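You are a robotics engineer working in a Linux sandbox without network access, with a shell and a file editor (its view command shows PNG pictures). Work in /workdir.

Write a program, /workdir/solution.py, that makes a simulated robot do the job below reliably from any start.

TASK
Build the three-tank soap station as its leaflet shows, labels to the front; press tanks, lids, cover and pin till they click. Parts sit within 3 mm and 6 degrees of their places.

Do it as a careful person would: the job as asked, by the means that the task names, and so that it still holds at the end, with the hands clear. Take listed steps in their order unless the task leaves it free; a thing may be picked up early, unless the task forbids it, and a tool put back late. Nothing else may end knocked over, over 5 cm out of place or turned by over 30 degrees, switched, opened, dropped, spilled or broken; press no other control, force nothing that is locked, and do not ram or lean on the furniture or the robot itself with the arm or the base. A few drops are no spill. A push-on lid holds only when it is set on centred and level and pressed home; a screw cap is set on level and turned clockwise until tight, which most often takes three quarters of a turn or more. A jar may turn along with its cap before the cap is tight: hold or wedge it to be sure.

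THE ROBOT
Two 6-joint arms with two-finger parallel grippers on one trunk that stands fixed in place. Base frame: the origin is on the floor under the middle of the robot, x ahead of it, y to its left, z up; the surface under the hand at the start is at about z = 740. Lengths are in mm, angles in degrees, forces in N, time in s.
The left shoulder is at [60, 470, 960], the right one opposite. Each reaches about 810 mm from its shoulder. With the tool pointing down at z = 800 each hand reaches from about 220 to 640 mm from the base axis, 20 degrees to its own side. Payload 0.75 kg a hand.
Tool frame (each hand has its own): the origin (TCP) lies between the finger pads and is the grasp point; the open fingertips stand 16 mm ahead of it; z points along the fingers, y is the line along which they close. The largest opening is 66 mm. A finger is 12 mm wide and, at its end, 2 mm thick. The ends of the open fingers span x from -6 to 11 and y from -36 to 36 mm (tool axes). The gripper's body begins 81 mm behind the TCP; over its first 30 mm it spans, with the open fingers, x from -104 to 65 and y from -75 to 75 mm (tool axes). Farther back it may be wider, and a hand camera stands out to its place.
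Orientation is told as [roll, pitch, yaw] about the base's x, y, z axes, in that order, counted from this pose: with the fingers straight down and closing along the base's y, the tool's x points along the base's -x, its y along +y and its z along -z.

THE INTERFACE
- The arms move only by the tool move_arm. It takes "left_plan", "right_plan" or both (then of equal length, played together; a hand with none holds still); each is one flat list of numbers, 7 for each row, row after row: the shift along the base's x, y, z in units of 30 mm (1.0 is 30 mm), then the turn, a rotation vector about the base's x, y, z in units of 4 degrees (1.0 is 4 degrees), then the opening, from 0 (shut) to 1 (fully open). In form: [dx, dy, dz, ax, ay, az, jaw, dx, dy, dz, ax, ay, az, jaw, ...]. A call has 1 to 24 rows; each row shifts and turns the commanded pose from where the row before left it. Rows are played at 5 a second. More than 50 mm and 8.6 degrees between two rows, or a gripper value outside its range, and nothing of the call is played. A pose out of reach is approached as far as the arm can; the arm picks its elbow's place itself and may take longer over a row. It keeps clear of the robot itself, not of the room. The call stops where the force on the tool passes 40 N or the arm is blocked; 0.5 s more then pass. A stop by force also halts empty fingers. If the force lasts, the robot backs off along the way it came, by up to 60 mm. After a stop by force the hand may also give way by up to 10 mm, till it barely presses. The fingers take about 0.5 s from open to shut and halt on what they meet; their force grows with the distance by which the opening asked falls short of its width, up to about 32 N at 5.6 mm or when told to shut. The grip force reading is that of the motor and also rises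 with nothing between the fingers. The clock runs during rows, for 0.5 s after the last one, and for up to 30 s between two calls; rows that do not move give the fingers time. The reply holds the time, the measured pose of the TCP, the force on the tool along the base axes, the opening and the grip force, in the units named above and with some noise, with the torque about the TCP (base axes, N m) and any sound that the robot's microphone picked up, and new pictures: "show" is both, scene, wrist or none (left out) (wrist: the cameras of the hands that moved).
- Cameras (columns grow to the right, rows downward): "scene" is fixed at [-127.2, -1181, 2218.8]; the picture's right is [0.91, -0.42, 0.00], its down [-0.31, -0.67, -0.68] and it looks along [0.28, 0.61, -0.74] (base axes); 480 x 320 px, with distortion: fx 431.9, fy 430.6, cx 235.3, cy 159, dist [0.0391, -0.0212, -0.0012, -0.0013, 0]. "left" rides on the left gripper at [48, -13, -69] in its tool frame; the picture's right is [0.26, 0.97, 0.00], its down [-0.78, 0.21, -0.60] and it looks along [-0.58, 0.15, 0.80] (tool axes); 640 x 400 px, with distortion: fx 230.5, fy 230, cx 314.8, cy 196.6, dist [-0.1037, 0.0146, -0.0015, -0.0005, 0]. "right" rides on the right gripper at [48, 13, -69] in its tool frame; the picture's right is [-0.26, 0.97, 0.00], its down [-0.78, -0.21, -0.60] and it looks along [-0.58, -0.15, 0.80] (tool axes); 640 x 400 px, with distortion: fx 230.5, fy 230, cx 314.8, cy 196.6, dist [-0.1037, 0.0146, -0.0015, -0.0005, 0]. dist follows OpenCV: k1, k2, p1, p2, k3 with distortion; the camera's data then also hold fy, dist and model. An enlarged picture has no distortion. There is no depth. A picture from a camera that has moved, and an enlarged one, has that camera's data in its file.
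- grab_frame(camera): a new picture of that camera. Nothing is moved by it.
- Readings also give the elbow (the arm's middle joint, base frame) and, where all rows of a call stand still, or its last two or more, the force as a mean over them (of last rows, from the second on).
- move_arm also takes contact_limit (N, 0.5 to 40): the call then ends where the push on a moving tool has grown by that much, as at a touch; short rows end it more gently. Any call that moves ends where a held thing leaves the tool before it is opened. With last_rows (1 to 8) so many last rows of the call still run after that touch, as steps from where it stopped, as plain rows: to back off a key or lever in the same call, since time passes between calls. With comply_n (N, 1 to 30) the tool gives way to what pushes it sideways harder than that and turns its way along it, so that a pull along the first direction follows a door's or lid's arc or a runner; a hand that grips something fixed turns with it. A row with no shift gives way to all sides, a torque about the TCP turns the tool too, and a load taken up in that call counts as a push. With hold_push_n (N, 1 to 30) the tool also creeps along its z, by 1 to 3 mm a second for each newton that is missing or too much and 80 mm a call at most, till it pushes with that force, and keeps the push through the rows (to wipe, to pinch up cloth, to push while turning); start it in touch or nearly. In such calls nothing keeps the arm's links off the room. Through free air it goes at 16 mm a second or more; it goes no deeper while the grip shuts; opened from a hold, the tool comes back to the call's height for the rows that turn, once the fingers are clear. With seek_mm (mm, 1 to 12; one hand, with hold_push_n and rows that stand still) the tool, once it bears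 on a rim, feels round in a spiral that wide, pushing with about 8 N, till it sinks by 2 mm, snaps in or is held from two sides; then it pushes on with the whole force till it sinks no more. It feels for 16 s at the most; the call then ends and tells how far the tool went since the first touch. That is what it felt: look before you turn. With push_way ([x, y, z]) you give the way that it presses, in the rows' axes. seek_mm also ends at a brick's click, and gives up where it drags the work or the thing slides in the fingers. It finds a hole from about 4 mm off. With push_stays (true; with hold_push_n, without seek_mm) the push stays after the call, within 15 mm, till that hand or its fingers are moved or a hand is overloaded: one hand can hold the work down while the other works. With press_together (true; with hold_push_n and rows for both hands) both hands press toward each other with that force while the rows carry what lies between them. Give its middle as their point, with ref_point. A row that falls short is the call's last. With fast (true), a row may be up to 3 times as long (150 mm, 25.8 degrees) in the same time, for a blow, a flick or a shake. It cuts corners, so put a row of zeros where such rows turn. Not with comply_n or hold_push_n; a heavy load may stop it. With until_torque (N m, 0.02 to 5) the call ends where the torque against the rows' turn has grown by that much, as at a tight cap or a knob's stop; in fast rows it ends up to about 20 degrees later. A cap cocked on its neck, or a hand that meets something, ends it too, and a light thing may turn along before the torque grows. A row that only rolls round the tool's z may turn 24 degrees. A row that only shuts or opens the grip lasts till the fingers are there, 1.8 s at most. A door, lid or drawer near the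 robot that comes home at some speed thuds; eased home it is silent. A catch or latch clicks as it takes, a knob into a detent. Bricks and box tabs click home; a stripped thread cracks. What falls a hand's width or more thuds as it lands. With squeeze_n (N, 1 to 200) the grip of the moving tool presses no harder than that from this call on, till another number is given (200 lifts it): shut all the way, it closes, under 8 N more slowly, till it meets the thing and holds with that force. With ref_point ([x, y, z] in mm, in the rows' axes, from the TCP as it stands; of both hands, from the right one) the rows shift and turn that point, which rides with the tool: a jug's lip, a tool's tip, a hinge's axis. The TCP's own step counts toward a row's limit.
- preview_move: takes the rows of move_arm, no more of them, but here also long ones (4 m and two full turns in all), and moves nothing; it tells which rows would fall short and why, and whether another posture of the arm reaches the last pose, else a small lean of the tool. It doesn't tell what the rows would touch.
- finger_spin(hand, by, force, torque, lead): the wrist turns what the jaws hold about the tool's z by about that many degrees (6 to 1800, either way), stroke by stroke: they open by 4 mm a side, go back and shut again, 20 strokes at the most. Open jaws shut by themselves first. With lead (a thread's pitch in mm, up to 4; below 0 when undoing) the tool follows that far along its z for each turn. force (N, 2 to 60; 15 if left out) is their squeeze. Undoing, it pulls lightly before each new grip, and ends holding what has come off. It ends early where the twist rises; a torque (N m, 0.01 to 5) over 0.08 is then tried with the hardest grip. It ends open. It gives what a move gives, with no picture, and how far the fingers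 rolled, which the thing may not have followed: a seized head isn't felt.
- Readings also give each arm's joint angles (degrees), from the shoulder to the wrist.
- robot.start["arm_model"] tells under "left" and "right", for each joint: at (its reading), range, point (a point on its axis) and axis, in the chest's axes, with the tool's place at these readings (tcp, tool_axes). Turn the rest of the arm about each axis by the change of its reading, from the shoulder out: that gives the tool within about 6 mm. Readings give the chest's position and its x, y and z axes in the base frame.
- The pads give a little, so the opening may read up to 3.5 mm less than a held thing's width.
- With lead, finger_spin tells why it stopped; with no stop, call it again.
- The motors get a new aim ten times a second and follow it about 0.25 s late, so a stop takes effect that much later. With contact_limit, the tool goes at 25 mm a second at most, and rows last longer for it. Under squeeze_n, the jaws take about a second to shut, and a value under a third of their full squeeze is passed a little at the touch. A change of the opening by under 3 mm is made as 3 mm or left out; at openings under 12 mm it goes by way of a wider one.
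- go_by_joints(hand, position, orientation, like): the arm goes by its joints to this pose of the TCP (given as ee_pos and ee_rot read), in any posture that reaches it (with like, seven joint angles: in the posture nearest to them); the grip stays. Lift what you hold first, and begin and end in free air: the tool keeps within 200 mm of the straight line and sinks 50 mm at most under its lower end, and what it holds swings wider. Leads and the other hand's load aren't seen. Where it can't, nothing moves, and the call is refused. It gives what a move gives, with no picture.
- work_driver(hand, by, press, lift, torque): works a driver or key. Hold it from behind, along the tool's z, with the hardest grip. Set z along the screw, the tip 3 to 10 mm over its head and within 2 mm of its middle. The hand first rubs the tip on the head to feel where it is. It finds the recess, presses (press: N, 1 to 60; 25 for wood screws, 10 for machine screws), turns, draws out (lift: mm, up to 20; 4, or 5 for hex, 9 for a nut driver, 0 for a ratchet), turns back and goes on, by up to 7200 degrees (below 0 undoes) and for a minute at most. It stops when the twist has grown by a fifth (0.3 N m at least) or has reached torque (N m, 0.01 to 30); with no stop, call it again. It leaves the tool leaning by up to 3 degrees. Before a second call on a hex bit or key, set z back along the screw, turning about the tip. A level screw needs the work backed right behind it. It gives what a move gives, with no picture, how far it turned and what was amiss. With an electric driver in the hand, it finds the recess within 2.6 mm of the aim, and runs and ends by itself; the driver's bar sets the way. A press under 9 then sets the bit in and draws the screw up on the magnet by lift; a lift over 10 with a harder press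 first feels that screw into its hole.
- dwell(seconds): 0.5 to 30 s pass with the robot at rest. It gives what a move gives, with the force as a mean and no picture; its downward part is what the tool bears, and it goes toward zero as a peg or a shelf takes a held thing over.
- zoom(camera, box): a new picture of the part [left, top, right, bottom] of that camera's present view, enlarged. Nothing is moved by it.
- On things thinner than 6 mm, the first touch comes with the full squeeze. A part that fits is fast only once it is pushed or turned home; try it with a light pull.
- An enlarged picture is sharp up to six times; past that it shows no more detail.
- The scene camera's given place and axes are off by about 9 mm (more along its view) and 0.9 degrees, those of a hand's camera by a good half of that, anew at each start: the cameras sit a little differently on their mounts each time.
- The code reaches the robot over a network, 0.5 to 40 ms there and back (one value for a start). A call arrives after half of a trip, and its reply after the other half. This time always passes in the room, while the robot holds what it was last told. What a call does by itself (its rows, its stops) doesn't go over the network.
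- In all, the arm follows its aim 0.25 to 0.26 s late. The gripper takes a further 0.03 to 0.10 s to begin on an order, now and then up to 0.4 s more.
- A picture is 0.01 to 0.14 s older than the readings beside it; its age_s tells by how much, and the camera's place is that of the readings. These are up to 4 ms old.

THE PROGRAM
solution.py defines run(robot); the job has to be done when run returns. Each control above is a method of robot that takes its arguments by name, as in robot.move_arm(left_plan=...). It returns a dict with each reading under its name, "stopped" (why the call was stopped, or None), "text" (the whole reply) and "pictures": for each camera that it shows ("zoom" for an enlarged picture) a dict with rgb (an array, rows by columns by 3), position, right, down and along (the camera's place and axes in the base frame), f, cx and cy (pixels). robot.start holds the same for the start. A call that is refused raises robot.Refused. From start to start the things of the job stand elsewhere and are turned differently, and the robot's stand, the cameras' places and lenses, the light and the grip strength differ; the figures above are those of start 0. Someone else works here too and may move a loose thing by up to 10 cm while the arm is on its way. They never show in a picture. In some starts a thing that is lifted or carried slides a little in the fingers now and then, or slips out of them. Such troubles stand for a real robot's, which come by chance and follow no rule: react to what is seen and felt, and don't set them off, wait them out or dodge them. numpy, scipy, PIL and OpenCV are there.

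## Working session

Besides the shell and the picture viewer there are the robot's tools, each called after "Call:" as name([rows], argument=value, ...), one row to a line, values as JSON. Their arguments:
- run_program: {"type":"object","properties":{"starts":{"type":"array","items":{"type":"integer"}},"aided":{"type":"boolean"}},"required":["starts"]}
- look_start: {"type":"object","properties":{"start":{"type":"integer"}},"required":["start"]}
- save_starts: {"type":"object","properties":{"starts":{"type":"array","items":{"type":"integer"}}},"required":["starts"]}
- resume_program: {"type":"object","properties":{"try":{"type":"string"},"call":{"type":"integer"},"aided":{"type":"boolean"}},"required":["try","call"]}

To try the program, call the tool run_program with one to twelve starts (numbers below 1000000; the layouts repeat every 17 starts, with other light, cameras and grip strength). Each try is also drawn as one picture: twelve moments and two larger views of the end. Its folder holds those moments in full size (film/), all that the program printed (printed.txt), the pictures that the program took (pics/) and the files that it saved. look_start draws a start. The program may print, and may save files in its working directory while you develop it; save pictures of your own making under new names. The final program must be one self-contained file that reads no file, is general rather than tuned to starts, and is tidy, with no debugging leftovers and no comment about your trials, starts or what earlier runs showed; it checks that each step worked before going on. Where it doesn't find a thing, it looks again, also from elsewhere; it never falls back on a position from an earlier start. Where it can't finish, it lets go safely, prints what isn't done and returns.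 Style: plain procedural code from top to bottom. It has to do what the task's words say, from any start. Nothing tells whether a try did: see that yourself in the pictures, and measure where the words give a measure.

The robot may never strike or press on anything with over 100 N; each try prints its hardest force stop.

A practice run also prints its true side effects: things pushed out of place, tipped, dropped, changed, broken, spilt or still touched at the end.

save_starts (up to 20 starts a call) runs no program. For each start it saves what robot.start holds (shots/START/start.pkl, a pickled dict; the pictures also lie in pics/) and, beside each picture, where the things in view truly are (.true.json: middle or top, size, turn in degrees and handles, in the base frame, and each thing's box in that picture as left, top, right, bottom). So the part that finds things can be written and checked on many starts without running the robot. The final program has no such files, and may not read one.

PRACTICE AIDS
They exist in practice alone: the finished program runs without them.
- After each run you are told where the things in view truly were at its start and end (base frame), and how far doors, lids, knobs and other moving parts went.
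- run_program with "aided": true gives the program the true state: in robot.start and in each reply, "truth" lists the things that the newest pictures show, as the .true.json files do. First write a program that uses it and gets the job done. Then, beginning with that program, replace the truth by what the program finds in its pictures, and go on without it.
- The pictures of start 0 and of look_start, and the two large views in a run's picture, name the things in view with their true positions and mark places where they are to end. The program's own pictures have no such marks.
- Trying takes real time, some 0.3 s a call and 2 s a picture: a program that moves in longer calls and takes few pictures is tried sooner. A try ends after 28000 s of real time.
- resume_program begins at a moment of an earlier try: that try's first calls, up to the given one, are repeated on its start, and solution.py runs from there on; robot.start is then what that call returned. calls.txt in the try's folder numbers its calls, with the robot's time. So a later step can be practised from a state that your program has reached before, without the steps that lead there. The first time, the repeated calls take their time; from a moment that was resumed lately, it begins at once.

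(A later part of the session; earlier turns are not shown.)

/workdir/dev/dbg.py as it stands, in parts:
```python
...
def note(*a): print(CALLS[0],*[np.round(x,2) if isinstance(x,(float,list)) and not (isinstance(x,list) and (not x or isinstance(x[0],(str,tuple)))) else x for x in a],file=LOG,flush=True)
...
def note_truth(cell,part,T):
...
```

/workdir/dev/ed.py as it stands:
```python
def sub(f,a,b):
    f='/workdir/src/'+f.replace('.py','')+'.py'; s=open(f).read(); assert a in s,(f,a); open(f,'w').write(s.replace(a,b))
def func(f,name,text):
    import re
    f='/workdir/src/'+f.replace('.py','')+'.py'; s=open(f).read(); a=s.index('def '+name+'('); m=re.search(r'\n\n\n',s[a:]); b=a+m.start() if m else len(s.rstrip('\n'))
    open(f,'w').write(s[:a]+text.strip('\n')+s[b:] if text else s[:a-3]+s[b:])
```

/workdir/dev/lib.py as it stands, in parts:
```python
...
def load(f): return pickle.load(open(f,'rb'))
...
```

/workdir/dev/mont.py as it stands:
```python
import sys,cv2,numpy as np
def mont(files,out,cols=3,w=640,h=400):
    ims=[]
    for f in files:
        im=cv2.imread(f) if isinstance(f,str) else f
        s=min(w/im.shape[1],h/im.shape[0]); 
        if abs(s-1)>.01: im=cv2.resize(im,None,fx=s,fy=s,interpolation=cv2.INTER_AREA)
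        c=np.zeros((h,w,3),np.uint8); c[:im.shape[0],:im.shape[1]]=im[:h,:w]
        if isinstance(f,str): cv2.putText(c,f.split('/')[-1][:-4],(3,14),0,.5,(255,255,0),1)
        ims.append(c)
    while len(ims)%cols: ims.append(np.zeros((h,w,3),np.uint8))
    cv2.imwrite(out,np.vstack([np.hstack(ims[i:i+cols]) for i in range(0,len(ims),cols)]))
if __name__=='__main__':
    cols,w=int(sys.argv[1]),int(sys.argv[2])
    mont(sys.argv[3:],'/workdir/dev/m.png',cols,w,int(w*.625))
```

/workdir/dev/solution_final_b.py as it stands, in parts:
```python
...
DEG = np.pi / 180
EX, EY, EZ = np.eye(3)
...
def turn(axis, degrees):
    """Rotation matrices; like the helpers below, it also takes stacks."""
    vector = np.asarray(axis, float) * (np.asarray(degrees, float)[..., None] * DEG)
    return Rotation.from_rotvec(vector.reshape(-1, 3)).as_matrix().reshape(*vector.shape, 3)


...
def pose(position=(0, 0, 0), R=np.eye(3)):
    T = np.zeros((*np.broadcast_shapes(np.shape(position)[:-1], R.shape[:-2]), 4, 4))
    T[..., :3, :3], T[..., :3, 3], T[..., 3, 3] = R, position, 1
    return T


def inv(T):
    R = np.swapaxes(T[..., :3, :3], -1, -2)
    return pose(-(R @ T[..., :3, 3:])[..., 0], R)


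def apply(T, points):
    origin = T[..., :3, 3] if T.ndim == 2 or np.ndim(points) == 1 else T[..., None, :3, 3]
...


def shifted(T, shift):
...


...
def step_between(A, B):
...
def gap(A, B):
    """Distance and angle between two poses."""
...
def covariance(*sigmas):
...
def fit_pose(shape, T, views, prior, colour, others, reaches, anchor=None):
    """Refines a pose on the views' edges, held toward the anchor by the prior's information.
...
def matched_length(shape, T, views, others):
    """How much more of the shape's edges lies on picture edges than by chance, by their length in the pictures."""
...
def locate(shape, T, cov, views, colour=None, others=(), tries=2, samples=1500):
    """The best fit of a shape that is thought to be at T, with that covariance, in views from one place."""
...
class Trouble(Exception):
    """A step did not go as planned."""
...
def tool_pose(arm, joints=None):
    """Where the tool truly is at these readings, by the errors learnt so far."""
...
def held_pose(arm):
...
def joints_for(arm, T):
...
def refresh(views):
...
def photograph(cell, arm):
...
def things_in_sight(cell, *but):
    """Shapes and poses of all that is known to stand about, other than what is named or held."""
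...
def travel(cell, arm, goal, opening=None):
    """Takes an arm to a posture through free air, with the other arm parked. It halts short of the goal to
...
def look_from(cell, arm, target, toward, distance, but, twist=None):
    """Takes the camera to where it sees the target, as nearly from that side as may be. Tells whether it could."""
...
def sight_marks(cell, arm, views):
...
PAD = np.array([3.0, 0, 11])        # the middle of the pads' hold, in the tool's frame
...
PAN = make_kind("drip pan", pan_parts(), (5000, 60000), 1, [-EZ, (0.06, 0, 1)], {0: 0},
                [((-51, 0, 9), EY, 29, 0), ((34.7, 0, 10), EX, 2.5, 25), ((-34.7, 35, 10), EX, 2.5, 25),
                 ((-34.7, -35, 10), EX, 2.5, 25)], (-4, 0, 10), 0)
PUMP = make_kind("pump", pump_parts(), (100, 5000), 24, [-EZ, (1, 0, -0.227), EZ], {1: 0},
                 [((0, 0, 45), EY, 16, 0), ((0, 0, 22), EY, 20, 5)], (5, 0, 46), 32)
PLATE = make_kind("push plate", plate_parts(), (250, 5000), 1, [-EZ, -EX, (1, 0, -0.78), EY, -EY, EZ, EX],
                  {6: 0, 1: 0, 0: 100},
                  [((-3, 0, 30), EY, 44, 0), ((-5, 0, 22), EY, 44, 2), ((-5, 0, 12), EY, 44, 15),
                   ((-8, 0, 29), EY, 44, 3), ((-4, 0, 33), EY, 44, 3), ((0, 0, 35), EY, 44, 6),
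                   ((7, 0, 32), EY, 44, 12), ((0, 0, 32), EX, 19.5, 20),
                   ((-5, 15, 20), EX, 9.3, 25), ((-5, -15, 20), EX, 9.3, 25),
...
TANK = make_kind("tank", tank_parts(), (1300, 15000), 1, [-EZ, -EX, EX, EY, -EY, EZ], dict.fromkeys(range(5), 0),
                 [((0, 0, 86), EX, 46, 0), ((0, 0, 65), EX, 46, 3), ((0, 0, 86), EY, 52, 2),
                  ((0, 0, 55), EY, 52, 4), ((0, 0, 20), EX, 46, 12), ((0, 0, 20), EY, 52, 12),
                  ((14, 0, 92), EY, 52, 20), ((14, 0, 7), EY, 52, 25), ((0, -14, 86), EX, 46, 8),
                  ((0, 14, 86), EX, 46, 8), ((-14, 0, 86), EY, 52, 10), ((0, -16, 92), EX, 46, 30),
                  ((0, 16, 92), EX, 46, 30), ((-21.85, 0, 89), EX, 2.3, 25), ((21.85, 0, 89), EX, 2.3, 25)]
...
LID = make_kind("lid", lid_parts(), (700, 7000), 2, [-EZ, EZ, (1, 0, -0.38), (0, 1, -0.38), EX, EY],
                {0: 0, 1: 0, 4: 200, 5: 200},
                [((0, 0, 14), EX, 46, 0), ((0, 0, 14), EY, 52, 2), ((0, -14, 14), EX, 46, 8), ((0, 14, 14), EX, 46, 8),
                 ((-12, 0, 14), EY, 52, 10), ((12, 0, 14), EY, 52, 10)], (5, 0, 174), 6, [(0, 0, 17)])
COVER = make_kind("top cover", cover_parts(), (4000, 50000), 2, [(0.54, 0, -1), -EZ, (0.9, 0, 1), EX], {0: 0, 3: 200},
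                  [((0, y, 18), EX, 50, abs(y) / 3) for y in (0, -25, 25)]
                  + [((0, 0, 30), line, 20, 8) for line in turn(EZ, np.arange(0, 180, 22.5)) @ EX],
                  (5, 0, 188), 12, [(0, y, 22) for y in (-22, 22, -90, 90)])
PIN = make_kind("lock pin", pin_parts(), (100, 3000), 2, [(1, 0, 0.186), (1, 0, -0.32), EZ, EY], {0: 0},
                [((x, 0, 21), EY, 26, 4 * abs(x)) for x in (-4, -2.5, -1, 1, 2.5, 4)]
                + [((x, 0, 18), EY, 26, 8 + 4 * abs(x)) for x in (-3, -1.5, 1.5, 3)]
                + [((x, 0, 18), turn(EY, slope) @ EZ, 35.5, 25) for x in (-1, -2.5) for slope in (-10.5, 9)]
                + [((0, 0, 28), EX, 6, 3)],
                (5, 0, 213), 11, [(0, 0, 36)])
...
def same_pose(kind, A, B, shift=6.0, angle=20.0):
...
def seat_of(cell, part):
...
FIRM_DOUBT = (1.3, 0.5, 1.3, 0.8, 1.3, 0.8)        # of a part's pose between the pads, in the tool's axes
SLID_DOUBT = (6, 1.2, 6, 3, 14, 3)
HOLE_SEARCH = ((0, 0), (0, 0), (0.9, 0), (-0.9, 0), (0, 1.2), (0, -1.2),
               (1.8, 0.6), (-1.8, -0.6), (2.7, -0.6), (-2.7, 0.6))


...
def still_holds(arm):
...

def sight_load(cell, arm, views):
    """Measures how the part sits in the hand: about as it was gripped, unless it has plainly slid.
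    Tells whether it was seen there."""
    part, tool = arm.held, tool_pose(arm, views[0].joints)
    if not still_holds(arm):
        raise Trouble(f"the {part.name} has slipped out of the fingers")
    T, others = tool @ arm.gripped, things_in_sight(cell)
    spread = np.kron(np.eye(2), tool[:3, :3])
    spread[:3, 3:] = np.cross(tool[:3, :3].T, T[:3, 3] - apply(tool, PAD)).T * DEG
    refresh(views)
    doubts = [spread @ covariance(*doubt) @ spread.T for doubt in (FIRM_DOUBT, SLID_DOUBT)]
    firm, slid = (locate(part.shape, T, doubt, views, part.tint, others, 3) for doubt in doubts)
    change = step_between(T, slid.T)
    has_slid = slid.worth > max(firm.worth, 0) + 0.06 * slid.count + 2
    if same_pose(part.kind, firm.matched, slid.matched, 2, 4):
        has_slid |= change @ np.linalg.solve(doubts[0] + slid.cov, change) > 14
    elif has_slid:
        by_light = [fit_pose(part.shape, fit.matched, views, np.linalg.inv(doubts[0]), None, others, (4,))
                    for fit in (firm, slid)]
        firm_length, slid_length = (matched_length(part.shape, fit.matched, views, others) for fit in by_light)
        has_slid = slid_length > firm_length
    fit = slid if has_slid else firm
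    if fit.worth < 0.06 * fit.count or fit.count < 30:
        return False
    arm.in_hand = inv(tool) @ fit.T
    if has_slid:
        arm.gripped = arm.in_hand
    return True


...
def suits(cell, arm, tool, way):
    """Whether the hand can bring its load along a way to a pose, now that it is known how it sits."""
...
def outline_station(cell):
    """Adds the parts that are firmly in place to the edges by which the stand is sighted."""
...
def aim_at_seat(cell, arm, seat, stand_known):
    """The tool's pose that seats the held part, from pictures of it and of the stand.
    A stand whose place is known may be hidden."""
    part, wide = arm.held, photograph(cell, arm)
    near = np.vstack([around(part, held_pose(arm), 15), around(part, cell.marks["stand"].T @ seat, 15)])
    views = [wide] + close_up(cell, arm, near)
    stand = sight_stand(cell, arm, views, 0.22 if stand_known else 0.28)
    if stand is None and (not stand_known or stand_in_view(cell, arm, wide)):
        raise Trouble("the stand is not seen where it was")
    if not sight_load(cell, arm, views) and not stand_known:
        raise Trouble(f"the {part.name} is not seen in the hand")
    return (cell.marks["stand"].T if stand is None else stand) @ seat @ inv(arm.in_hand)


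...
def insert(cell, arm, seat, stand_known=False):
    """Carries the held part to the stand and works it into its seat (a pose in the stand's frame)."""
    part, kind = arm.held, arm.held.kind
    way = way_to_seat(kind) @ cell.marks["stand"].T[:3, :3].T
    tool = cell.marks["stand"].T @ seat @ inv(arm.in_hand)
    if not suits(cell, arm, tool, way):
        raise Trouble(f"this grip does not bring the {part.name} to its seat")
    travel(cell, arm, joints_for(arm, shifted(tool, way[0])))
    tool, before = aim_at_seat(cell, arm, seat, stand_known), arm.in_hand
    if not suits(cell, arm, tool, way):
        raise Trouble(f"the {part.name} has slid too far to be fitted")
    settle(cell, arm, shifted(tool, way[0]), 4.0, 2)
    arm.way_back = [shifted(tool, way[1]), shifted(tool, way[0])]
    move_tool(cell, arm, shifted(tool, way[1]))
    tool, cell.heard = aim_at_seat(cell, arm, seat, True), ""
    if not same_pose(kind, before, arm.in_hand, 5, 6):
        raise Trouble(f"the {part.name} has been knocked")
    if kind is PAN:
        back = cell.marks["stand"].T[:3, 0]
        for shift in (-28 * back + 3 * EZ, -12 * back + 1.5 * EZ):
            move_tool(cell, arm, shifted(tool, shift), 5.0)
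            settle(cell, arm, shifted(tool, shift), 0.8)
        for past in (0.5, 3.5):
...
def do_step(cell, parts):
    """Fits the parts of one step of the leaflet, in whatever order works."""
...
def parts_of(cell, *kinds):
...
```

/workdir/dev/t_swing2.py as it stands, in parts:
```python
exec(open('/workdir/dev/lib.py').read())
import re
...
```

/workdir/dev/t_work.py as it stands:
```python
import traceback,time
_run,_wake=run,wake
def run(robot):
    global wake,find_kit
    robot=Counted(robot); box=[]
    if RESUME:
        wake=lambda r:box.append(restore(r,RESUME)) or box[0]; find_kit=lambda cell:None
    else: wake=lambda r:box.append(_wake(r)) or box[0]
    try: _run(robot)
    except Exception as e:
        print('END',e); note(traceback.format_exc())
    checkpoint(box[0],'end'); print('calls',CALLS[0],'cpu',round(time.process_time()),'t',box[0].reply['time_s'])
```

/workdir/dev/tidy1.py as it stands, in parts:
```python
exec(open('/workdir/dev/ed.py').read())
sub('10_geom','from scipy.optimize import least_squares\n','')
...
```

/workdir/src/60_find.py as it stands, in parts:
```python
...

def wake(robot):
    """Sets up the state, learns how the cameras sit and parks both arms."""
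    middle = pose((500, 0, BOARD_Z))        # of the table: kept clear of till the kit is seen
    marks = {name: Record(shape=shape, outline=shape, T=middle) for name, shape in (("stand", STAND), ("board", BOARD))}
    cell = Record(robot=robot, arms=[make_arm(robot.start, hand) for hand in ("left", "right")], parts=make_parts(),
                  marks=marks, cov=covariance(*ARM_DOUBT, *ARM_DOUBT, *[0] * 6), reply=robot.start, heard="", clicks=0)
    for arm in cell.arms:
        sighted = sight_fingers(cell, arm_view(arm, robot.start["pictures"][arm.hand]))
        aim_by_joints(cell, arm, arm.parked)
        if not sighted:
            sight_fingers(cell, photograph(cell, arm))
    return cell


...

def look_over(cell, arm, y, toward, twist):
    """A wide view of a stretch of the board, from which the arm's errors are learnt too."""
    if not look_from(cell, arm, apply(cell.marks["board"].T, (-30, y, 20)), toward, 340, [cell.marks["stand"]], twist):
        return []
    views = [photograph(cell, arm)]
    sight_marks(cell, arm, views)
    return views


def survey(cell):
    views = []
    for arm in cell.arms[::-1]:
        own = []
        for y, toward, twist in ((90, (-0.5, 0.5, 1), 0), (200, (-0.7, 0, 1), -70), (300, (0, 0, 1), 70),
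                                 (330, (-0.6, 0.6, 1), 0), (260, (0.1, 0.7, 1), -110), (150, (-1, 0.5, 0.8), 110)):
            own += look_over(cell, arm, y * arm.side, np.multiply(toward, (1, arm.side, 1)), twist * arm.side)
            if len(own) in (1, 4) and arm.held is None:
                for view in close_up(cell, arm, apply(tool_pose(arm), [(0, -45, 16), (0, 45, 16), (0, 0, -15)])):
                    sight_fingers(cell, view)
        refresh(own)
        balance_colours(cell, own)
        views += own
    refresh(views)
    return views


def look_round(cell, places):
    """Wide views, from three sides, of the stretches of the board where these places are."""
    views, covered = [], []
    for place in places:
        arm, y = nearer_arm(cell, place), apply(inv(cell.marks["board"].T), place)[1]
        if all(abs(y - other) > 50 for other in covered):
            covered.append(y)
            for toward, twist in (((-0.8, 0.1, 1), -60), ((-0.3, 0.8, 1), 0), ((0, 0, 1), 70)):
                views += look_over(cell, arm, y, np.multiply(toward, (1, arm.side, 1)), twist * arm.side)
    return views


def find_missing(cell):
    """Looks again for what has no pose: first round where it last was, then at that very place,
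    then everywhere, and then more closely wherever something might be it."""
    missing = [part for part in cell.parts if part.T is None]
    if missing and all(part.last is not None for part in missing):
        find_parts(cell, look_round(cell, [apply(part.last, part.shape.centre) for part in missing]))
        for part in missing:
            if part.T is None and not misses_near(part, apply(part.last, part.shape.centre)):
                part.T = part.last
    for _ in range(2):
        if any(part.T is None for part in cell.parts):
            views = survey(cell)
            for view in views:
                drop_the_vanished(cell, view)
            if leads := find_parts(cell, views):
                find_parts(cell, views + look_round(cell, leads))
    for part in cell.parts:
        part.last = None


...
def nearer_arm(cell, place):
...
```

```bash
cd /workdir; cat > dev/t_swing3.py <<'EOF'
exec(open('/workdir/dev/lib.py').read())
D=load('/tmp/x1.pkl')+load('/tmp/x2.pkl'); K={k.name:k for k in (PAN,PUMP,PLATE,TANK,LID,COVER,PIN)}
print(len(D),sum(d['sim'] for d in D))
def old(d):
    firm,slid=[Record(**b) for b in d['base']]; ch=step_between(d['T'],slid.T)
    has=slid.worth>max(firm.worth,0)+0.06*slid.count+2
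    if same_pose(K[d['kind']],firm.matched,slid.matched,2,4): has|=ch@np.linalg.solve(d['d0']+slid.cov,ch)>14
    elif has: has=slid.L>firm.L
    return (slid if has else firm),has
def seen(f): return f.worth>=0.06*f.count and f.count>=30
def new(d,gate,wc,mw,ml,by):
    f,has=old(d)
    if has or f.worth<gate*f.count:
        c=[Record(**s) for s in d['sw']]; c=[s for s in c if s.worth>wc*s.count and s.count>=30]
        if c:
            s=max(c,key=lambda s:getattr(s,by))
            if s.worth>max(f.worth,0)+mw*s.count+2 and s.L>max(f.L,0)*ml: return s
    return f
def report(fn,verbose=False):
    r=[]
    for sim in (0,1):
        fs=[(d,fn(d)) for d in D if d['sim']==sim]
        r.append((sum(seen(f) and f.err<5 for d,f in fs),sum(seen(f) and f.err>=5 for d,f in fs),sum(not seen(f) for d,f in fs)))
        if verbose:
            for d,f in fs:
                if not seen(f) or f.err>=5: print(sim,d['run'],d['c'],d['name'],d['nv'],d['s'][[0,2,4]],'w/c %.2f n %d L %.0f err %.1f'%(f.worth/max(f.count,1),f.count,f.L,f.err),'| best true',[(round(s['worth']/max(s['count'],1),2),s['count'],round(s['L'])) for s in d['base']+d['sw'] if s['err']<5][:3])
    return r
print('old',report(lambda d:old(d)[0]))
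for gate,wc,mw,ml,by in itertools.product((0.16,0.25,9),(0.08,0.12,0.16),(0.0,0.06),(1,1.3),('worth','L')):
    print(gate,wc,mw,ml,by,report(lambda d:new(d,gate,wc,mw,ml,by)))
EOF
python3 dev/t_swing3.py
```

```text
544 199
old [(np.int64(344), np.int64(1), 0), (np.int64(101), np.int64(51), 47)]
0.16 0.08 0.0 1 worth [(np.int64(340), np.int64(5), 0), (np.int64(176), np.int64(20), 3)]
0.16 0.08 0.0 1 L [(np.int64(340), np.int64(5), 0), (np.int64(176), np.int64(20), 3)]
0.16 0.08 0.0 1.3 worth [(np.int64(340), np.int64(5), 0), (np.int64(173), np.int64(23), 3)]
0.16 0.08 0.0 1.3 L [(np.int64(340), np.int64(5), 0), (np.int64(173), np.int64(23), 3)]
0.16 0.08 0.06 1 worth [(np.int64(343), np.int64(2), 0), (np.int64(171), np.int64(25), 3)]
0.16 0.08 0.06 1 L [(np.int64(343), np.int64(2), 0), (np.int64(170), np.int64(26), 3)]
0.16 0.08 0.06 1.3 worth [(np.int64(343), np.int64(2), 0), (np.int64(170), np.int64(26), 3)]
0.16 0.08 0.06 1.3 L [(np.int64(343), np.int64(2), 0), (np.int64(169), np.int64(27), 3)]
0.16 0.12 0.0 1 worth [(np.int64(340), np.int64(5), 0), (np.int64(175), np.int64(20), 4)]
0.16 0.12 0.0 1 L [(np.int64(340), np.int64(5), 0), (np.int64(174), np.int64(21), 4)]
0.16 0.12 0.0 1.3 worth [(np.int64(340), np.int64(5), 0), (np.int64(172), np.int64(23), 4)]
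0.16 0.12 0.0 1.3 L [(np.int64(340), np.int64(5), 0), (np.int64(171), np.int64(24), 4)]
0.16 0.12 0.06 1 worth [(np.int64(343), np.int64(2), 0), (np.int64(170), np.int64(25), 4)]
0.16 0.12 0.06 1 L [(np.int64(343), np.int64(2), 0), (np.int64(169), np.int64(26), 4)]
0.16 0.12 0.06 1.3 worth [(np.int64(343), np.int64(2), 0), (np.int64(169), np.int64(26), 4)]
0.16 0.12 0.06 1.3 L [(np.int64(343), np.int64(2), 0), (np.int64(168), np.int64(27), 4)]
0.16 0.16 0.0 1 worth [(np.int64(341), np.int64(4), 0), (np.int64(172), np.int64(22), 5)]
0.16 0.16 0.0 1 L [(np.int64(341), np.int64(4), 0), (np.int64(171), np.int64(23), 5)]
0.16 0.16 0.0 1.3 worth [(np.int64(341), np.int64(4), 0), (np.int64(169), np.int64(25), 5)]
0.16 0.16 0.0 1.3 L [(np.int64(341), np.int64(4), 0), (np.int64(168), np.int64(26), 5)]
0.16 0.16 0.06 1 worth [(np.int64(343), np.int64(2), 0), (np.int64(169), np.int64(25), 5)]
0.16 0.16 0.06 1 L [(np.int64(343), np.int64(2), 0), (np.int64(168), np.int64(26), 5)]
0.16 0.16 0.06 1.3 worth [(np.int64(343), np.int64(2), 0), (np.int64(168), np.int64(26), 5)]
0.16 0.16 0.06 1.3 L [(np.int64(343), np.int64(2), 0), (np.int64(167), np.int64(27), 5)]
0.25 0.08 0.0 1 worth [(np.int64(336), np.int64(9), 0), (np.int64(178), np.int64(18), 3)]
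0.25 0.08 0.0 1 L [(np.int64(337), np.int64(8), 0), (np.int64(178), np.int64(18), 3)]
0.25 0.08 0.0 1.3 worth [(np.int64(339), np.int64(6), 0), (np.int64(175), np.int64(21), 3)]
0.25 0.08 0.0 1.3 L [(np.int64(339), np.int64(6), 0), (np.int64(175), np.int64(21), 3)]
0.25 0.08 0.06 1 worth [(np.int64(343), np.int64(2), 0), (np.int64(172), np.int64(24), 3)]
0.25 0.08 0.06 1 L [(np.int64(343), np.int64(2), 0), (np.int64(171), np.int64(25), 3)]
0.25 0.08 0.06 1.3 worth [(np.int64(343), np.int64(2), 0), (np.int64(171), np.int64(25), 3)]
0.25 0.08 0.06 1.3 L [(np.int64(343), np.int64(2), 0), (np.int64(170), np.int64(26), 3)]
0.25 0.12 0.0 1 worth [(np.int64(336), np.int64(9), 0), (np.int64(177), np.int64(18), 4)]
0.25 0.12 0.0 1 L [(np.int64(337), np.int64(8), 0), (np.int64(176), np.int64(19), 4)]
0.25 0.12 0.0 1.3 worth [(np.int64(339), np.int64(6), 0), (np.int64(174), np.int64(21), 4)]
0.25 0.12 0.0 1.3 L [(np.int64(339), np.int64(6), 0), (np.int64(173), np.int64(22), 4)]
0.25 0.12 0.06 1 worth [(np.int64(343), np.int64(2), 0), (np.int64(171), np.int64(24), 4)]
0.25 0.12 0.06 1 L [(np.int64(343), np.int64(2), 0), (np.int64(170), np.int64(25), 4)]
0.25 0.12 0.06 1.3 worth [(np.int64(343), np.int64(2), 0), (np.int64(170), np.int64(25), 4)]
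0.25 0.12 0.06 1.3 L [(np.int64(343), np.int64(2), 0), (np.int64(169), np.int64(26), 4)]
0.25 0.16 0.0 1 worth [(np.int64(337), np.int64(8), 0), (np.int64(174), np.int64(20), 5)]
0.25 0.16 0.0 1 L [(np.int64(338), np.int64(7), 0), (np.int64(173), np.int64(21), 5)]
0.25 0.16 0.0 1.3 worth [(np.int64(340), np.int64(5), 0), (np.int64(171), np.int64(23), 5)]
0.25 0.16 0.0 1.3 L [(np.int64(340), np.int64(5), 0), (np.int64(170), np.int64(24), 5)]
0.25 0.16 0.06 1 worth [(np.int64(343), np.int64(2), 0), (np.int64(170), np.int64(24), 5)]
0.25 0.16 0.06 1 L [(np.int64(343), np.int64(2), 0), (np.int64(169), np.int64(25), 5)]
0.25 0.16 0.06 1.3 worth [(np.int64(343), np.int64(2), 0), (np.int64(169), np.int64(25), 5)]
0.25 0.16 0.06 1.3 L [(np.int64(343), np.int64(2), 0), (np.int64(168), np.int64(26), 5)]
9 0.08 0.0 1 worth [(np.int64(336), np.int64(9), 0), (np.int64(178), np.int64(18), 3)]
9 0.08 0.0 1 L [(np.int64(336), np.int64(9), 0), (np.int64(178), np.int64(18), 3)]
9 0.08 0.0 1.3 worth [(np.int64(339), np.int64(6), 0), (np.int64(175), np.int64(21), 3)]
9 0.08 0.0 1.3 L [(np.int64(339), np.int64(6), 0), (np.int64(175), np.int64(21), 3)]
9 0.08 0.06 1 worth [(np.int64(343), np.int64(2), 0), (np.int64(172), np.int64(24), 3)]
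9 0.08 0.06 1 L [(np.int64(343), np.int64(2), 0), (np.int64(171), np.int64(25), 3)]
9 0.08 0.06 1.3 worth [(np.int64(343), np.int64(2), 0), (np.int64(171), np.int64(25), 3)]
9 0.08 0.06 1.3 L [(np.int64(343), np.int64(2), 0), (np.int64(170), np.int64(26), 3)]
9 0.12 0.0 1 worth [(np.int64(336), np.int64(9), 0), (np.int64(177), np.int64(18), 4)]
9 0.12 0.0 1 L [(np.int64(336), np.int64(9), 0), (np.int64(176), np.int64(19), 4)]
9 0.12 0.0 1.3 worth [(np.int64(339), np.int64(6), 0), (np.int64(174), np.int64(21), 4)]
9 0.12 0.0 1.3 L [(np.int64(339), np.int64(6), 0), (np.int64(173), np.int64(22), 4)]
9 0.12 0.06 1 worth [(np.int64(343), np.int64(2), 0), (np.int64(171), np.int64(24), 4)]
9 0.12 0.06 1 L [(np.int64(343), np.int64(2), 0), (np.int64(170), np.int64(25), 4)]
9 0.12 0.06 1.3 worth [(np.int64(343), np.int64(2), 0), (np.int64(170), np.int64(25), 4)]
9 0.12 0.06 1.3 L [(np.int64(343), np.int64(2), 0), (np.int64(169), np.int64(26), 4)]
9 0.16 0.0 1 worth [(np.int64(337), np.int64(8), 0), (np.int64(174), np.int64(20), 5)]
9 0.16 0.0 1 L [(np.int64(337), np.int64(8), 0), (np.int64(173), np.int64(21), 5)]
9 0.16 0.0 1.3 worth [(np.int64(340), np.int64(5), 0), (np.int64(171), np.int64(23), 5)]
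9 0.16 0.0 1.3 L [(np.int64(340), np.int64(5), 0), (np.int64(170), np.int64(24), 5)]
9 0.16 0.06 1 worth [(np.int64(343), np.int64(2), 0), (np.int64(170), np.int64(24), 5)]
9 0.16 0.06 1 L [(np.int64(343), np.int64(2), 0), (np.int64(169), np.int64(25), 5)]
9 0.16 0.06 1.3 worth [(np.int64(343), np.int64(2), 0), (np.int64(169), np.int64(25), 5)]
9 0.16 0.06 1.3 L [(np.int64(343), np.int64(2), 0), (np.int64(168), np.int64(26), 5)]
```

```bash
cd /workdir; sed -i '/^for gate,wc/,$d' dev/t_swing3.py; echo "print(report(lambda d:new(d,0.16,0.12,0.06,1,'worth'),True))" >> dev/t_swing3.py; python3 dev/t_swing3.py | cut -c1-220
```

```text
544 199
old [(np.int64(344), np.int64(1), 0), (np.int64(101), np.int64(51), 47)]
0 038_start55 988 top cover 2 [0. 0. 0.] w/c 0.35 n 568 L 494 err 5.4 | best true []
0 038_start58 737 soap lid 2 [0. 0. 0.] w/c 0.16 n 384 L 384 err 20.6 | best true [(np.float64(0.09), 418, 209), (np.float64(0.11), 420, 233), (np.float64(0.11), 420, 231)]
1 038_start53 144 soap pump 1 [ -0.77  -2.56 -33.45] w/c -0.12 n 105 L -81 err 30.5 | best true []
1 038_start53 296 green push plate 2 [-4.23  2.3  15.06] w/c 0.11 n 324 L 371 err 7.7 | best true [(np.float64(0.18), 300, 284), (np.float64(0.16), 296, 330), (np.float64(0.15), 328, 282)]
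1 038_start54 388 green push plate 2 [-0.68 -0.03 11.31] w/c 0.07 n 317 L 237 err 5.6 | best true [(np.float64(0.22), 168, 230)]
1 038_start54 671 soap tank 1 [ 0.7   8.93 44.72] w/c 0.26 n 261 L 198 err 11.1 | best true [(np.float64(0.27), 265, 237)]
1 038_start54 723 gel tank 2 [-2.91 -2.46 33.45] w/c 0.27 n 860 L 166 err 45.0 | best true [(np.float64(0.54), 392, 596)]
1 038_start54 901 lotion tank 2 [ -2.14  -4.96 -54.15] w/c 0.51 n 318 L 704 err 132.7 | best true []
1 038_start54 944 lotion lid 1 [-2.73 -3.41 31.67] w/c 0.19 n 132 L 131 err 15.9 | best true [(np.float64(0.18), 181, 262), (np.float64(0.19), 178, 249), (np.float64(0.21), 178, 247)]
1 038_start55 104 drip pan 2 [-0.8  -1.19 38.36] w/c 0.12 n 702 L 93 err 59.8 | best true []
1 038_start55 681 lotion tank 2 [ 1.86  5.58 20.44] w/c 0.22 n 1102 L 389 err 33.6 | best true [(np.float64(0.44), 840, 964), (np.float64(0.34), 840, 834)]
1 038_start55 988 top cover 2 [  6.83   3.34 -32.97] w/c 0.35 n 568 L 493 err 5.7 | best true []
1 037_start47 78 drip pan 2 [ -1.22  -3.12 -31.78] w/c 0.22 n 500 L 174 err 40.9 | best true []
1 037_start47 316 blue push plate 2 [ 4.54  6.74 54.98] w/c 0.09 n 295 L 64 err 11.3 | best true [(np.float64(0.1), 294, 256), (np.float64(0.1), 294, 256)]
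1 037_start47 630 soap tank 1 [-1.32  5.28 39.03] w/c 0.24 n 552 L 356 err 43.8 | best true []
1 037_start47 754 gel lid 2 [ 0.13  2.28 25.78] w/c -0.00 n 268 L -42 err 12.8 | best true [(np.float64(0.09), 420, 79), (np.float64(0.09), 420, 79), (np.float64(0.09), 420, 79)]
1 038_start56 116 soap pump 1 [ -0.77  -2.56 -33.45] w/c -0.10 n 121 L -85 err 30.3 | best true []
1 038_start56 249 gel pump 1 [-1.6  -3.53 14.35] w/c -0.01 n 116 L -8 err 10.8 | best true []
1 038_start56 359 orange push plate 2 [ 5.1   6.31 47.13] w/c 0.21 n 168 L 103 err 22.1 | best true [(np.float64(0.16), 322, 343), (np.float64(0.16), 322, 343), (np.float64(0.16), 322, 343)]
1 038_start56 362 orange push plate 2 [-4.23  2.3  15.06] w/c 0.13 n 168 L 208 err 8.8 | best true [(np.float64(0.1), 322, 331)]
1 038_start56 621 lotion tank 2 [-4.62  3.27 31.38] w/c 0.32 n 482 L 540 err 116.0 | best true []
1 038_start56 724 soap lid 2 [  1.35   0.38 -32.1 ] w/c 0.14 n 373 L 392 err 21.4 | best true [(np.float64(0.07), 411, 235), (np.float64(0.1), 408, 206), (np.float64(0.1), 408, 207)]
1 038_start56 912 top cover 2 [ -0.05   4.91 -35.91] w/c 0.28 n 611 L 430 err 9.8 | best true [(np.float64(0.3), 616, 436)]
1 038_start57 147 drip pan 1 [  1.3   -0.53 -43.17] w/c 0.17 n 164 L 85 err 59.9 | best true []
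1 038_start57 150 drip pan 2 [ -6.77  -0.72 -15.85] w/c 0.26 n 478 L 230 err 32.6 | best true [(np.float64(0.21), 743, 369)]
1 038_start57 349 green push plate 1 [-0.68 -0.03 11.31] w/c 0.34 n 112 L 117 err 6.3 | best true [(np.float64(0.38), 84, 288), (np.float64(0.28), 137, 309)]
1 038_start57 391 orange push plate 1 [  3.51  -1.65 -35.2 ] w/c 0.10 n 137 L 82 err 15.8 | best true [(np.float64(0.13), 163, 120), (np.float64(0.12), 163, 121), (np.float64(0.12), 163, 121)]
1 038_start58 107 drip pan 2 [-0.8  -1.19 38.36] w/c 0.07 n 558 L 63 err 57.2 | best true []
1 038_start58 737 soap lid 2 [  3.85 -10.39  44.54] w/c 0.16 n 390 L 392 err 20.2 | best true [(np.float64(0.08), 418, 208), (np.float64(0.11), 420, 231)]
1 037_start50 367 green push plate 2 [  1.54  -2.48 -14.72] w/c 0.28 n 274 L 204 err 9.4 | best true [(np.float64(0.24), 296, 199), (np.float64(0.24), 296, 187), (np.float64(0.23), 296, 172)]
1 037_start50 630 gel tank 2 [  1.45   0.61 -25.61] w/c 0.30 n 1102 L 532 err 12.1 | best true []
[(np.int64(343), np.int64(2), 0), (np.int64(170), np.int64(25), 4)]
```

```bash
cd /workdir; sed -i '$d' dev/t_swing3.py; cat >> dev/t_swing3.py <<'EOF'
f=lambda r:[tuple(map(int,x)) for x in r]
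for gate,wc,mw,ml in itertools.product((0.06,0.09,0.16,0.3),(0.06,0.12),(0.06,0.1,0.14),(1,)):
    print(gate,wc,mw,ml,f(report(lambda d:new(d,gate,wc,mw,ml,'worth'))))
print(sum(old(d)[1] for d in D if not d['sim']))
# margins of false swings on unswung parts
r=[]
for d in D:
    if d['sim']: continue
    o,has=old(d); s=max([Record(**s) for s in d['sw']],key=lambda s:s.worth)
    if s.err>5: r.append(((s.worth-max(o.worth,0)-2)/s.count,s.L/max(o.L,1),o.worth/o.count,d['name'],has))
for x in sorted(r,key=lambda x:-x[0])[:12]: print('%.3f %.2f %.2f %s %s'%x)
EOF
python3 dev/t_swing3.py | cut -c1-220
```

```text
544 199
old [(np.int64(344), np.int64(1), 0), (np.int64(101), np.int64(51), 47)]
0.06 0.06 0.06 1 [(344, 1, 0), (165, 31, 3)]
0.06 0.06 0.1 1 [(344, 1, 0), (161, 35, 3)]
0.06 0.06 0.14 1 [(344, 1, 0), (157, 38, 4)]
0.06 0.12 0.06 1 [(344, 1, 0), (164, 31, 4)]
0.06 0.12 0.1 1 [(344, 1, 0), (160, 35, 4)]
0.06 0.12 0.14 1 [(344, 1, 0), (157, 38, 4)]
0.09 0.06 0.06 1 [(343, 2, 0), (168, 28, 3)]
0.09 0.06 0.1 1 [(344, 1, 0), (164, 32, 3)]
0.09 0.06 0.14 1 [(344, 1, 0), (160, 35, 4)]
0.09 0.12 0.06 1 [(343, 2, 0), (167, 28, 4)]
0.09 0.12 0.1 1 [(344, 1, 0), (163, 32, 4)]
0.09 0.12 0.14 1 [(344, 1, 0), (160, 35, 4)]
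0.16 0.06 0.06 1 [(343, 2, 0), (171, 25, 3)]
0.16 0.06 0.1 1 [(344, 1, 0), (167, 29, 3)]
0.16 0.06 0.14 1 [(344, 1, 0), (163, 32, 4)]
0.16 0.12 0.06 1 [(343, 2, 0), (170, 25, 4)]
0.16 0.12 0.1 1 [(344, 1, 0), (166, 29, 4)]
0.16 0.12 0.14 1 [(344, 1, 0), (163, 32, 4)]
0.3 0.06 0.06 1 [(343, 2, 0), (172, 24, 3)]
0.3 0.06 0.1 1 [(344, 1, 0), (168, 28, 3)]
0.3 0.06 0.14 1 [(344, 1, 0), (164, 31, 4)]
0.3 0.12 0.06 1 [(343, 2, 0), (171, 24, 4)]
0.3 0.12 0.1 1 [(344, 1, 0), (167, 28, 4)]
0.3 0.12 0.14 1 [(344, 1, 0), (164, 31, 4)]
0
0.090 0.29 0.41 soap tank False
0.089 0.62 0.34 gel tank False
0.064 0.47 0.21 drip pan False
0.064 1.84 0.09 soap lid False
0.045 1.00 0.16 orange push plate False
0.045 1.90 0.10 soap lid False
0.043 0.23 0.41 soap tank False
0.024 1.79 0.22 green push plate False
0.023 0.06 0.16 orange push plate False
0.019 0.54 0.15 blue push plate False
0.014 1.28 0.20 lock pin False
0.010 1.73 0.15 lock pin False
```

```bash
cd /workdir; cp -r src src_bak_044; cat dev/ed.py; cat dev/dbg.py; cat dev/build.py; tail -5 runs/044_start77/calls.txt; cat runs/044_start77/printed.txt | tail -20; ls runs/044_start77
```

```text
def sub(f,a,b):
    f='/workdir/src/'+f.replace('.py','')+'.py'; s=open(f).read(); assert a in s,(f,a); open(f,'w').write(s.replace(a,b))
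def func(f,name,text):
    import re
    f='/workdir/src/'+f.replace('.py','')+'.py'; s=open(f).read(); a=s.index('def '+name+'('); m=re.search(r'\n\n\n',s[a:]); b=a+m.start() if m else len(s.rstrip('\n'))
    open(f,'w').write(s[:a]+text.strip('\n')+s[b:] if text else s[:a-3]+s[b:])
LOG=open('log.txt','w'); CALLS=[0]
def note(*a): print(CALLS[0],*[np.round(x,2) if isinstance(x,(float,list)) and not (isinstance(x,list) and (not x or isinstance(x[0],(str,tuple)))) else x for x in a],file=LOG,flush=True)
def pack(views): return [Record(jpg=cv2.imencode('.png',v.rgb)[1],K=v.K,hand=v.arm.hand,joints=v.joints,size=v.size,width=v.arm.width) for v in views]
class Counted:
    def __init__(s,r): s.r=r; s.start=r.start; s.Refused=r.Refused
    def __getattr__(s,n):
        def f(**k):
            CALLS[0]+=1; r=getattr(s.r,n)(**k)
            if n in('zoom','grab_frame'): TRUTH[0]=r.get('truth')
            return r
        return f
def checkpoint(cell,tag):
    st=dict(calls=CALLS[0],clicks=cell.clicks,arms=[{k:v for k,v in vars(a).items() if k!='held'} for a in cell.arms],marks={k:m.T for k,m in cell.marks.items()},cov=cell.cov,parts=[{k:v for k,v in vars(p).items() if k not in('kind','shape')} for p in cell.parts])
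    pickle.dump(st,open('ck_%04d.pkl'%CALLS[0],'wb')); note('CHECKPOINT',tag)
def restore(robot,path):
    st=pickle.load(open(path,'rb')); CALLS[0]=st['calls']
    cell=Record(robot=robot,arms=[Record(**{'held':None,'way_back':[],**a}) for a in st['arms']],marks={k:Record(shape=STAND if k=='stand' else BOARD,outline=STAND if k=='stand' else BOARD,T=T) for k,T in st['marks'].items()},cov=st['cov'],parts=make_parts(),heard='',clicks=st.get('clicks',sum(p['clicked'] for p in st['parts'])))
    for p,d in zip(cell.parts,st['parts']): vars(p).update(d)
    for p in cell.parts:
        if p.fitted and 'done' not in st['parts'][0]: p.done=True; p.T=cell.marks['stand'].T@nearest_seat(p,inv(cell.marks['stand'].T)@p.T)
    for p,q in zip(cell.parts,make_parts()): p.seat=q.seat
    outline_station(cell)
    return cell
TRUTH=[None]
def note_truth(cell,part,T):
    th=TRUTH[0]
    if not th: return
    c=apply(T,part.shape.centre); name='pump unit' if part.kind is PUMP else part.name
    m=[t for t in th if t['name']==name]
    if not m: return
    t=min(m,key=lambda t:np.linalg.norm(c-t['centre']))
    s=[t for t in th if t['name']=='tank stand']
    if s: TRUTH.append(np.array(s[0]['centre'])-[0,0,100])
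    off=cell.marks['stand'].T[:3,3]-TRUTH[-1] if len(TRUTH)>1 else 0
    yaw=np.arctan2(T[1,1],T[0,1])/DEG-180
    note('  truth',part.name,c-t['centre']-off,'tilt',round(tilt_of(T),1),t['tilt'],'yaw',round((yaw-t['yaw']+90)%180-90,1),'off',off)
import glob,sys,re
src=''.join(open(f).read() for f in sorted(glob.glob('/workdir/src/*.py')))
if len(sys.argv)>1: src+='\n\nimport pickle\nRESUME=None;LAST=99\nnp.set_printoptions(precision=1,suppress=True,linewidth=170)\n'+'\n'.join(f if '=' in f else open(f).read() for f in sys.argv[1:])
else: src=''.join(l for l in src.splitlines(True) if not re.match(r'\s*(note\(|note_truth\(|checkpoint\(|if "heard" in reply)',l))
open('/workdir/solution.py','w').write(src); compile(src,'s','exec'); print(len(src.splitlines()),'lines')
827 1582.2 s move_arm
828 1582.2 s grab_frame
829 1592.5 s move_arm
830 1594.0 s move_arm
831 1595.1 s move_arm
the gel pump is not seen in the hand
the gel pump does not sit in its place
the gel pump is not where it seemed to be
the gel pump is not where it seemed to be
the gel pump is not where it seemed to be
the gel pump is not found
the gel pump is not where it seemed to be
the gel pump is not where it seemed to be
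the gel pump is not where it seemed to be
the gel pump is not found
the gel pump could not be fitted
Not fitted: gel pump, orange push plate, green push plate, blue push plate, lotion tank, soap tank, gel tank, lotion lid, soap lid, gel lid, top cover, lock pin
calls.txt
film
film.png
pics
printed.txt
solution.py
```

```bash
cd /workdir; cat > /tmp/e.py <<'EOF'
exec(open('/workdir/dev/ed.py').read())
sub('80_work','''SLID_DOUBT = (6, 1.2, 6, 3, 14, 3)
''','''SLID_DOUBT = (6, 1.2, 6, 3, 14, 3)
SWUNG_DOUBT = (5, 0.8, 5, 1.5, 5, 1.5)
SWINGS = pose(PAD) @ pose(R=turn(EY, np.r_[-60:-10:10, 20:70:10])) @ pose(-PAD)
''')
func('80_work','sight_load','''
def about_pads(tool, T, doubt):
    """The covariance of a held part's pose that shifts between the pads and turns about them by that much."""
    spread = np.kron(np.eye(2), tool[:3, :3])
    spread[:3, 3:] = np.cross(tool[:3, :3].T, T[:3, 3] - apply(tool, PAD)).T * DEG
    return spread @ covariance(*doubt) @ spread.T


def sight_load(cell, arm, views):
    """Measures how the part sits in the hand: about as it was gripped, unless it has plainly slid or swung round.
    Tells whether it was seen there."""
    part, tool = arm.held, tool_pose(arm, views[0].joints)
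    if not still_holds(arm):
        raise Trouble(f"the {part.name} has slipped out of the fingers")
    T, others = tool @ arm.gripped, things_in_sight(cell)
    firm_cov = about_pads(tool, T, FIRM_DOUBT)
    refresh(views)

    def fit_near(guess, doubt):
        return locate(part.shape, guess, about_pads(tool, guess, doubt), views, part.tint, others, 3)

    def outweighs(fit, rival, margin):
        return fit.worth > max(rival.worth, 0) + margin * fit.count + 2

    def length(fit):
        by_light = fit_pose(part.shape, fit.matched, views, np.linalg.inv(firm_cov), None, others, (4,))
        return matched_length(part.shape, by_light.matched, views, others)

    firm, slid = fit_near(T, FIRM_DOUBT), fit_near(T, SLID_DOUBT)
    change, has_slid = step_between(T, slid.T), outweighs(slid, firm, 0.06)
    if same_pose(part.kind, firm.matched, slid.matched, 2, 4):
        has_slid |= change @ np.linalg.solve(firm_cov + slid.cov, change) > 14
    elif has_slid:
        has_slid = length(slid) > length(firm)
    note("load", part.name, round(firm.score, 2), firm.count, step_between(arm.gripped, inv(tool) @ firm.T), round(slid.score, 2), step_between(arm.gripped, inv(tool) @ slid.T), "SLID" * int(has_slid))
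    fit = slid if has_slid else firm
    if has_slid or fit.worth < 0.2 * fit.count or fit.count < 30:
        swung = [fit_near(guess, SWUNG_DOUBT) for guess in tool @ SWINGS @ arm.gripped]
        fit = max([fit] + [other for other in swung if outweighs(other, fit, 0.1)], key=length)
        if fit is not firm and fit is not slid: note("SWUNG", round(fit.score, 2), fit.count, step_between(arm.gripped, inv(tool) @ fit.T))
    if fit.worth < 0.06 * fit.count or fit.count < 30:
        return False
    arm.in_hand = inv(tool) @ fit.T
    note_truth(cell, part, held_pose(arm))
    if fit is not firm:
        arm.gripped = arm.in_hand
    return True
''')
sub('80_work','''    if not sight_load(cell, arm, views) and not stand_known:
''','''    if not sight_load(cell, arm, views):
''')
sub('80_work','''    travel(cell, arm, joints_for(arm, shifted(tool, way[0])))
    tool, before = aim_at_seat(cell, arm, seat, stand_known), arm.in_hand
    if not suits(cell, arm, tool, way):
        raise Trouble(f"the {part.name} has slid too far to be fitted")
''','''    travel(cell, arm, joints_for(arm, shifted(tool, way[0])))
    tool, before = aim_at_seat(cell, arm, seat, stand_known), arm.in_hand
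    if not suits(cell, arm, tool, way):
        raise Trouble(f"the {part.name} has slid too far to be fitted")
    if gap(tool_pose(arm), tool)[1] > 15:
        travel(cell, arm, joints_for(arm, shifted(tool, way[0])))
        tool, before = aim_at_seat(cell, arm, seat, True), arm.in_hand
''')
func('60_find','look_over','''
def look_over(cell, arm, spot, toward, twist):
    """A wide view round a spot of the board, from which the arm's errors are learnt too.
    The side to look from and the twist of the wrist are given as for the left arm."""
    target, toward = apply(cell.marks["board"].T, (*spot, 20)), np.multiply(toward, (1, arm.side, 1))
    if not look_from(cell, arm, target, toward, 340, [cell.marks["stand"]] * int(spot[0] < 60), twist * arm.side):
        return []
    views = [photograph(cell, arm)]
    sight_marks(cell, arm, views)
    return views
''')
sub('60_find','''own += look_over(cell, arm, y * arm.side, np.multiply(toward, (1, arm.side, 1)), twist * arm.side)''','''own += look_over(cell, arm, (-30, y * arm.side), toward, twist)''')
func('60_find','look_round','''
def look_behind(cell):
    """Wide views of what the stand hides from the front."""
    views = []
    for arm, (y, toward, twist) in itertools.product(cell.arms, BACK_VIEWS):
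        views += look_over(cell, arm, (100, y * arm.side), toward, twist)
    return views


def look_round(cell, places):
    """Wide views, from three sides, of the stretches of the board where these places are."""
    views, covered = [], []
    for place in places:
        arm, (x, y, _) = nearer_arm(cell, place), apply(inv(cell.marks["board"].T), place)
        spot = np.array([100 if x > 40 and abs(y) < 130 else -30, y])
        if all(np.linalg.norm(spot - other) > 50 for other in covered):
            covered.append(spot)
            for toward, twist in (((-0.8, 0.1, 1), -60), ((-0.3, 0.8, 1), 0), ((0, 0, 1), 70)):
                views += look_over(cell, arm, spot, toward, twist)
    return views
''')
sub('60_find','''    for _ in range(2):
        if any(part.T is None for part in cell.parts):
            views = survey(cell)
''','''    for again in (False, True):
        if any(part.T is None for part in cell.parts):
            views = survey(cell) + (look_behind(cell) if again else [])
''')
sub('60_find','''    then everywhere, and then more closely wherever something might be it."""''','''    then everywhere, at last also behind the stand, and more closely wherever something might be it."""''')
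sub('60_find','''

def wake(robot):''','''BACK_VIEWS = ((0, (0, 1, 0.9), 0), (60, (0.1, 0.3, 1), 70), (110, (0, 0.8, 1), -70))


def wake(robot):''')
EOF
python3 /tmp/e.py; sed -n 1,16p src/60_find.py; sed -i 's/|if "heard" in reply)/|if "heard" in reply|if fit is not firm and)/' dev/build.py
cat > dev/t_after77.py <<'EOF'
_find_kit=find_kit
def find_kit(cell):
    _find_kit(cell)
    for p in cell.parts[:3]:
        p.T=seat_of(cell,p); p.fitted=p.done=True
    outline_station(cell)
def build_station(cell):
    do_step(cell, parts_of(cell, PUMP))
EOF
python3 dev/build.py dev/dbg.py dev/t_after77.py dev/t_work.py
```

```text
# ----------------------------------------------------------------------------
# Finding the board, the stand and the parts
# ----------------------------------------------------------------------------

KIT = make_shape(stand_parts() + board_parts(), 5)
LABEL = np.array([(-23.5, y, z) for y in range(-17, 18, 2) for z in range(44, 61, 2)])
TAB = np.array([(x, y, 10.0) for x in range(-58, -45, 2) for y in range(-10, 11, 2)])
GROUND = np.stack(np.meshgrid(np.arange(-230, 215, 4.0), np.arange(-560, 561, 4.0), [-3.0, 6, 20, 42],
                              indexing="ij"), -1)
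BACK_VIEWS = ((0, (0, 1, 0.9), 0), (60, (0.1, 0.3, 1), 70), (110, (0, 0.8, 1), -70))


def wake(robot):
    """Sets up the state, learns how the cameras sit and parks both arms."""
2684 lines
```

Call:
resume_program(try="044_start77", call=831)

```text
start 77: the program crashed; ended at 1595 s after 0 calls; force stops 0; side effects: none; picture: runs/046_start77/film.png
truly, at the start (base frame, mm): drip pan middle [609.0, 240.0, 758.0], turned -90.0 degrees; pump unit middle [450.0, 291.0, 776.0], turned 49.0 degrees; green push plate middle [475.0, 101.0, 768.0], turned -15.0 degrees; pump unit middle [395.0, 230.0, 778.0], turned -90.0 degrees; orange push plate middle [515.0, 318.0, 768.0], turned 52.0 degrees; pump unit middle [383.0, 352.0, 776.0], turned -44.0 degrees; blue push plate middle [524.0, 168.0, 768.0], turned 16.0 degrees; soap tank middle [640.0, -420.0, 799.0], turned -90.0 degrees; soap lid middle [525.0, -330.0, 758.0], turned -90.0 degrees; lotion tank middle [624.0, -195.0, 773.0], turned -3.0 degrees; lotion lid middle [559.0, -412.0, 758.0], turned -170.0 degrees; gel tank middle [640.0, -330.0, 799.0], turned -90.0 degrees; gel lid middle [356.0, -344.0, 758.0], turned -101.0 degrees; top cover middle [445.0, -416.0, 768.0], turned -87.0 degrees; lock pin middle [562.0, -182.0, 756.0], turned 172.0 degrees; tank stand middle [545.0, -50.0, 850.0], turned -90.0 degrees
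truly, at the end (base frame, mm): drip pan middle [529.0, -50.0, 768.0], turned -90.0 degrees; pump unit middle [659.0, -115.0, 763.0], turned 104.0 degrees; green push plate middle [475.0, 101.0, 768.0], turned -15.0 degrees; pump unit middle [551.0, -50.0, 822.0], turned -3.0 degrees; orange push plate middle [515.0, 318.0, 768.0], turned 52.0 degrees; pump unit middle [551.0, 9.0, 822.0], turned 52.0 degrees; blue push plate middle [524.0, 168.0, 768.0], turned 16.0 degrees; soap tank middle [640.0, -420.0, 799.0], turned -90.0 degrees; soap lid middle [525.0, -330.0, 758.0], turned -90.0 degrees; lotion tank middle [624.0, -195.0, 773.0], turned -3.0 degrees; lotion lid middle [559.0, -412.0, 758.0], turned -170.0 degrees; gel tank middle [640.0, -330.0, 799.0], turned -90.0 degrees; gel lid middle [356.0, -343.0, 757.0], turned -100.0 degrees; top cover middle [446.0, -416.0, 768.0], turned -88.0 degrees; lock pin middle [562.0, -182.0, 756.0], turned 172.0 degrees
END 'left'
Traceback (most recent call last):
  File "solution.py", line 2684, in run
    checkpoint(box[0],'end'); print('calls',CALLS[0],'cpu',round(time.process_time()),'t',box[0].reply['time_s'])
               ~~~^^^
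IndexError: list index out of range
```

```bash
cd /workdir; cat >> dev/t_after77.py <<'EOF'
_wake0=wake
def wake(robot):
    st=dict(robot.start); pics={}
    for h in ('left','right'):
        r=robot.grab_frame(camera=h); pics[h]=r['pictures'][h]
    st.update(r); st['pictures']=pics
    if 'arm_model' not in st: st['arm_model']=pickle.load(open('/workdir/shots/77/start.pkl','rb'))['arm_model']
    robot.start=st
    return _wake0(robot)
EOF
python3 dev/build.py dev/dbg.py dev/t_after77.py dev/t_work.py
```

```text
2693 lines
```

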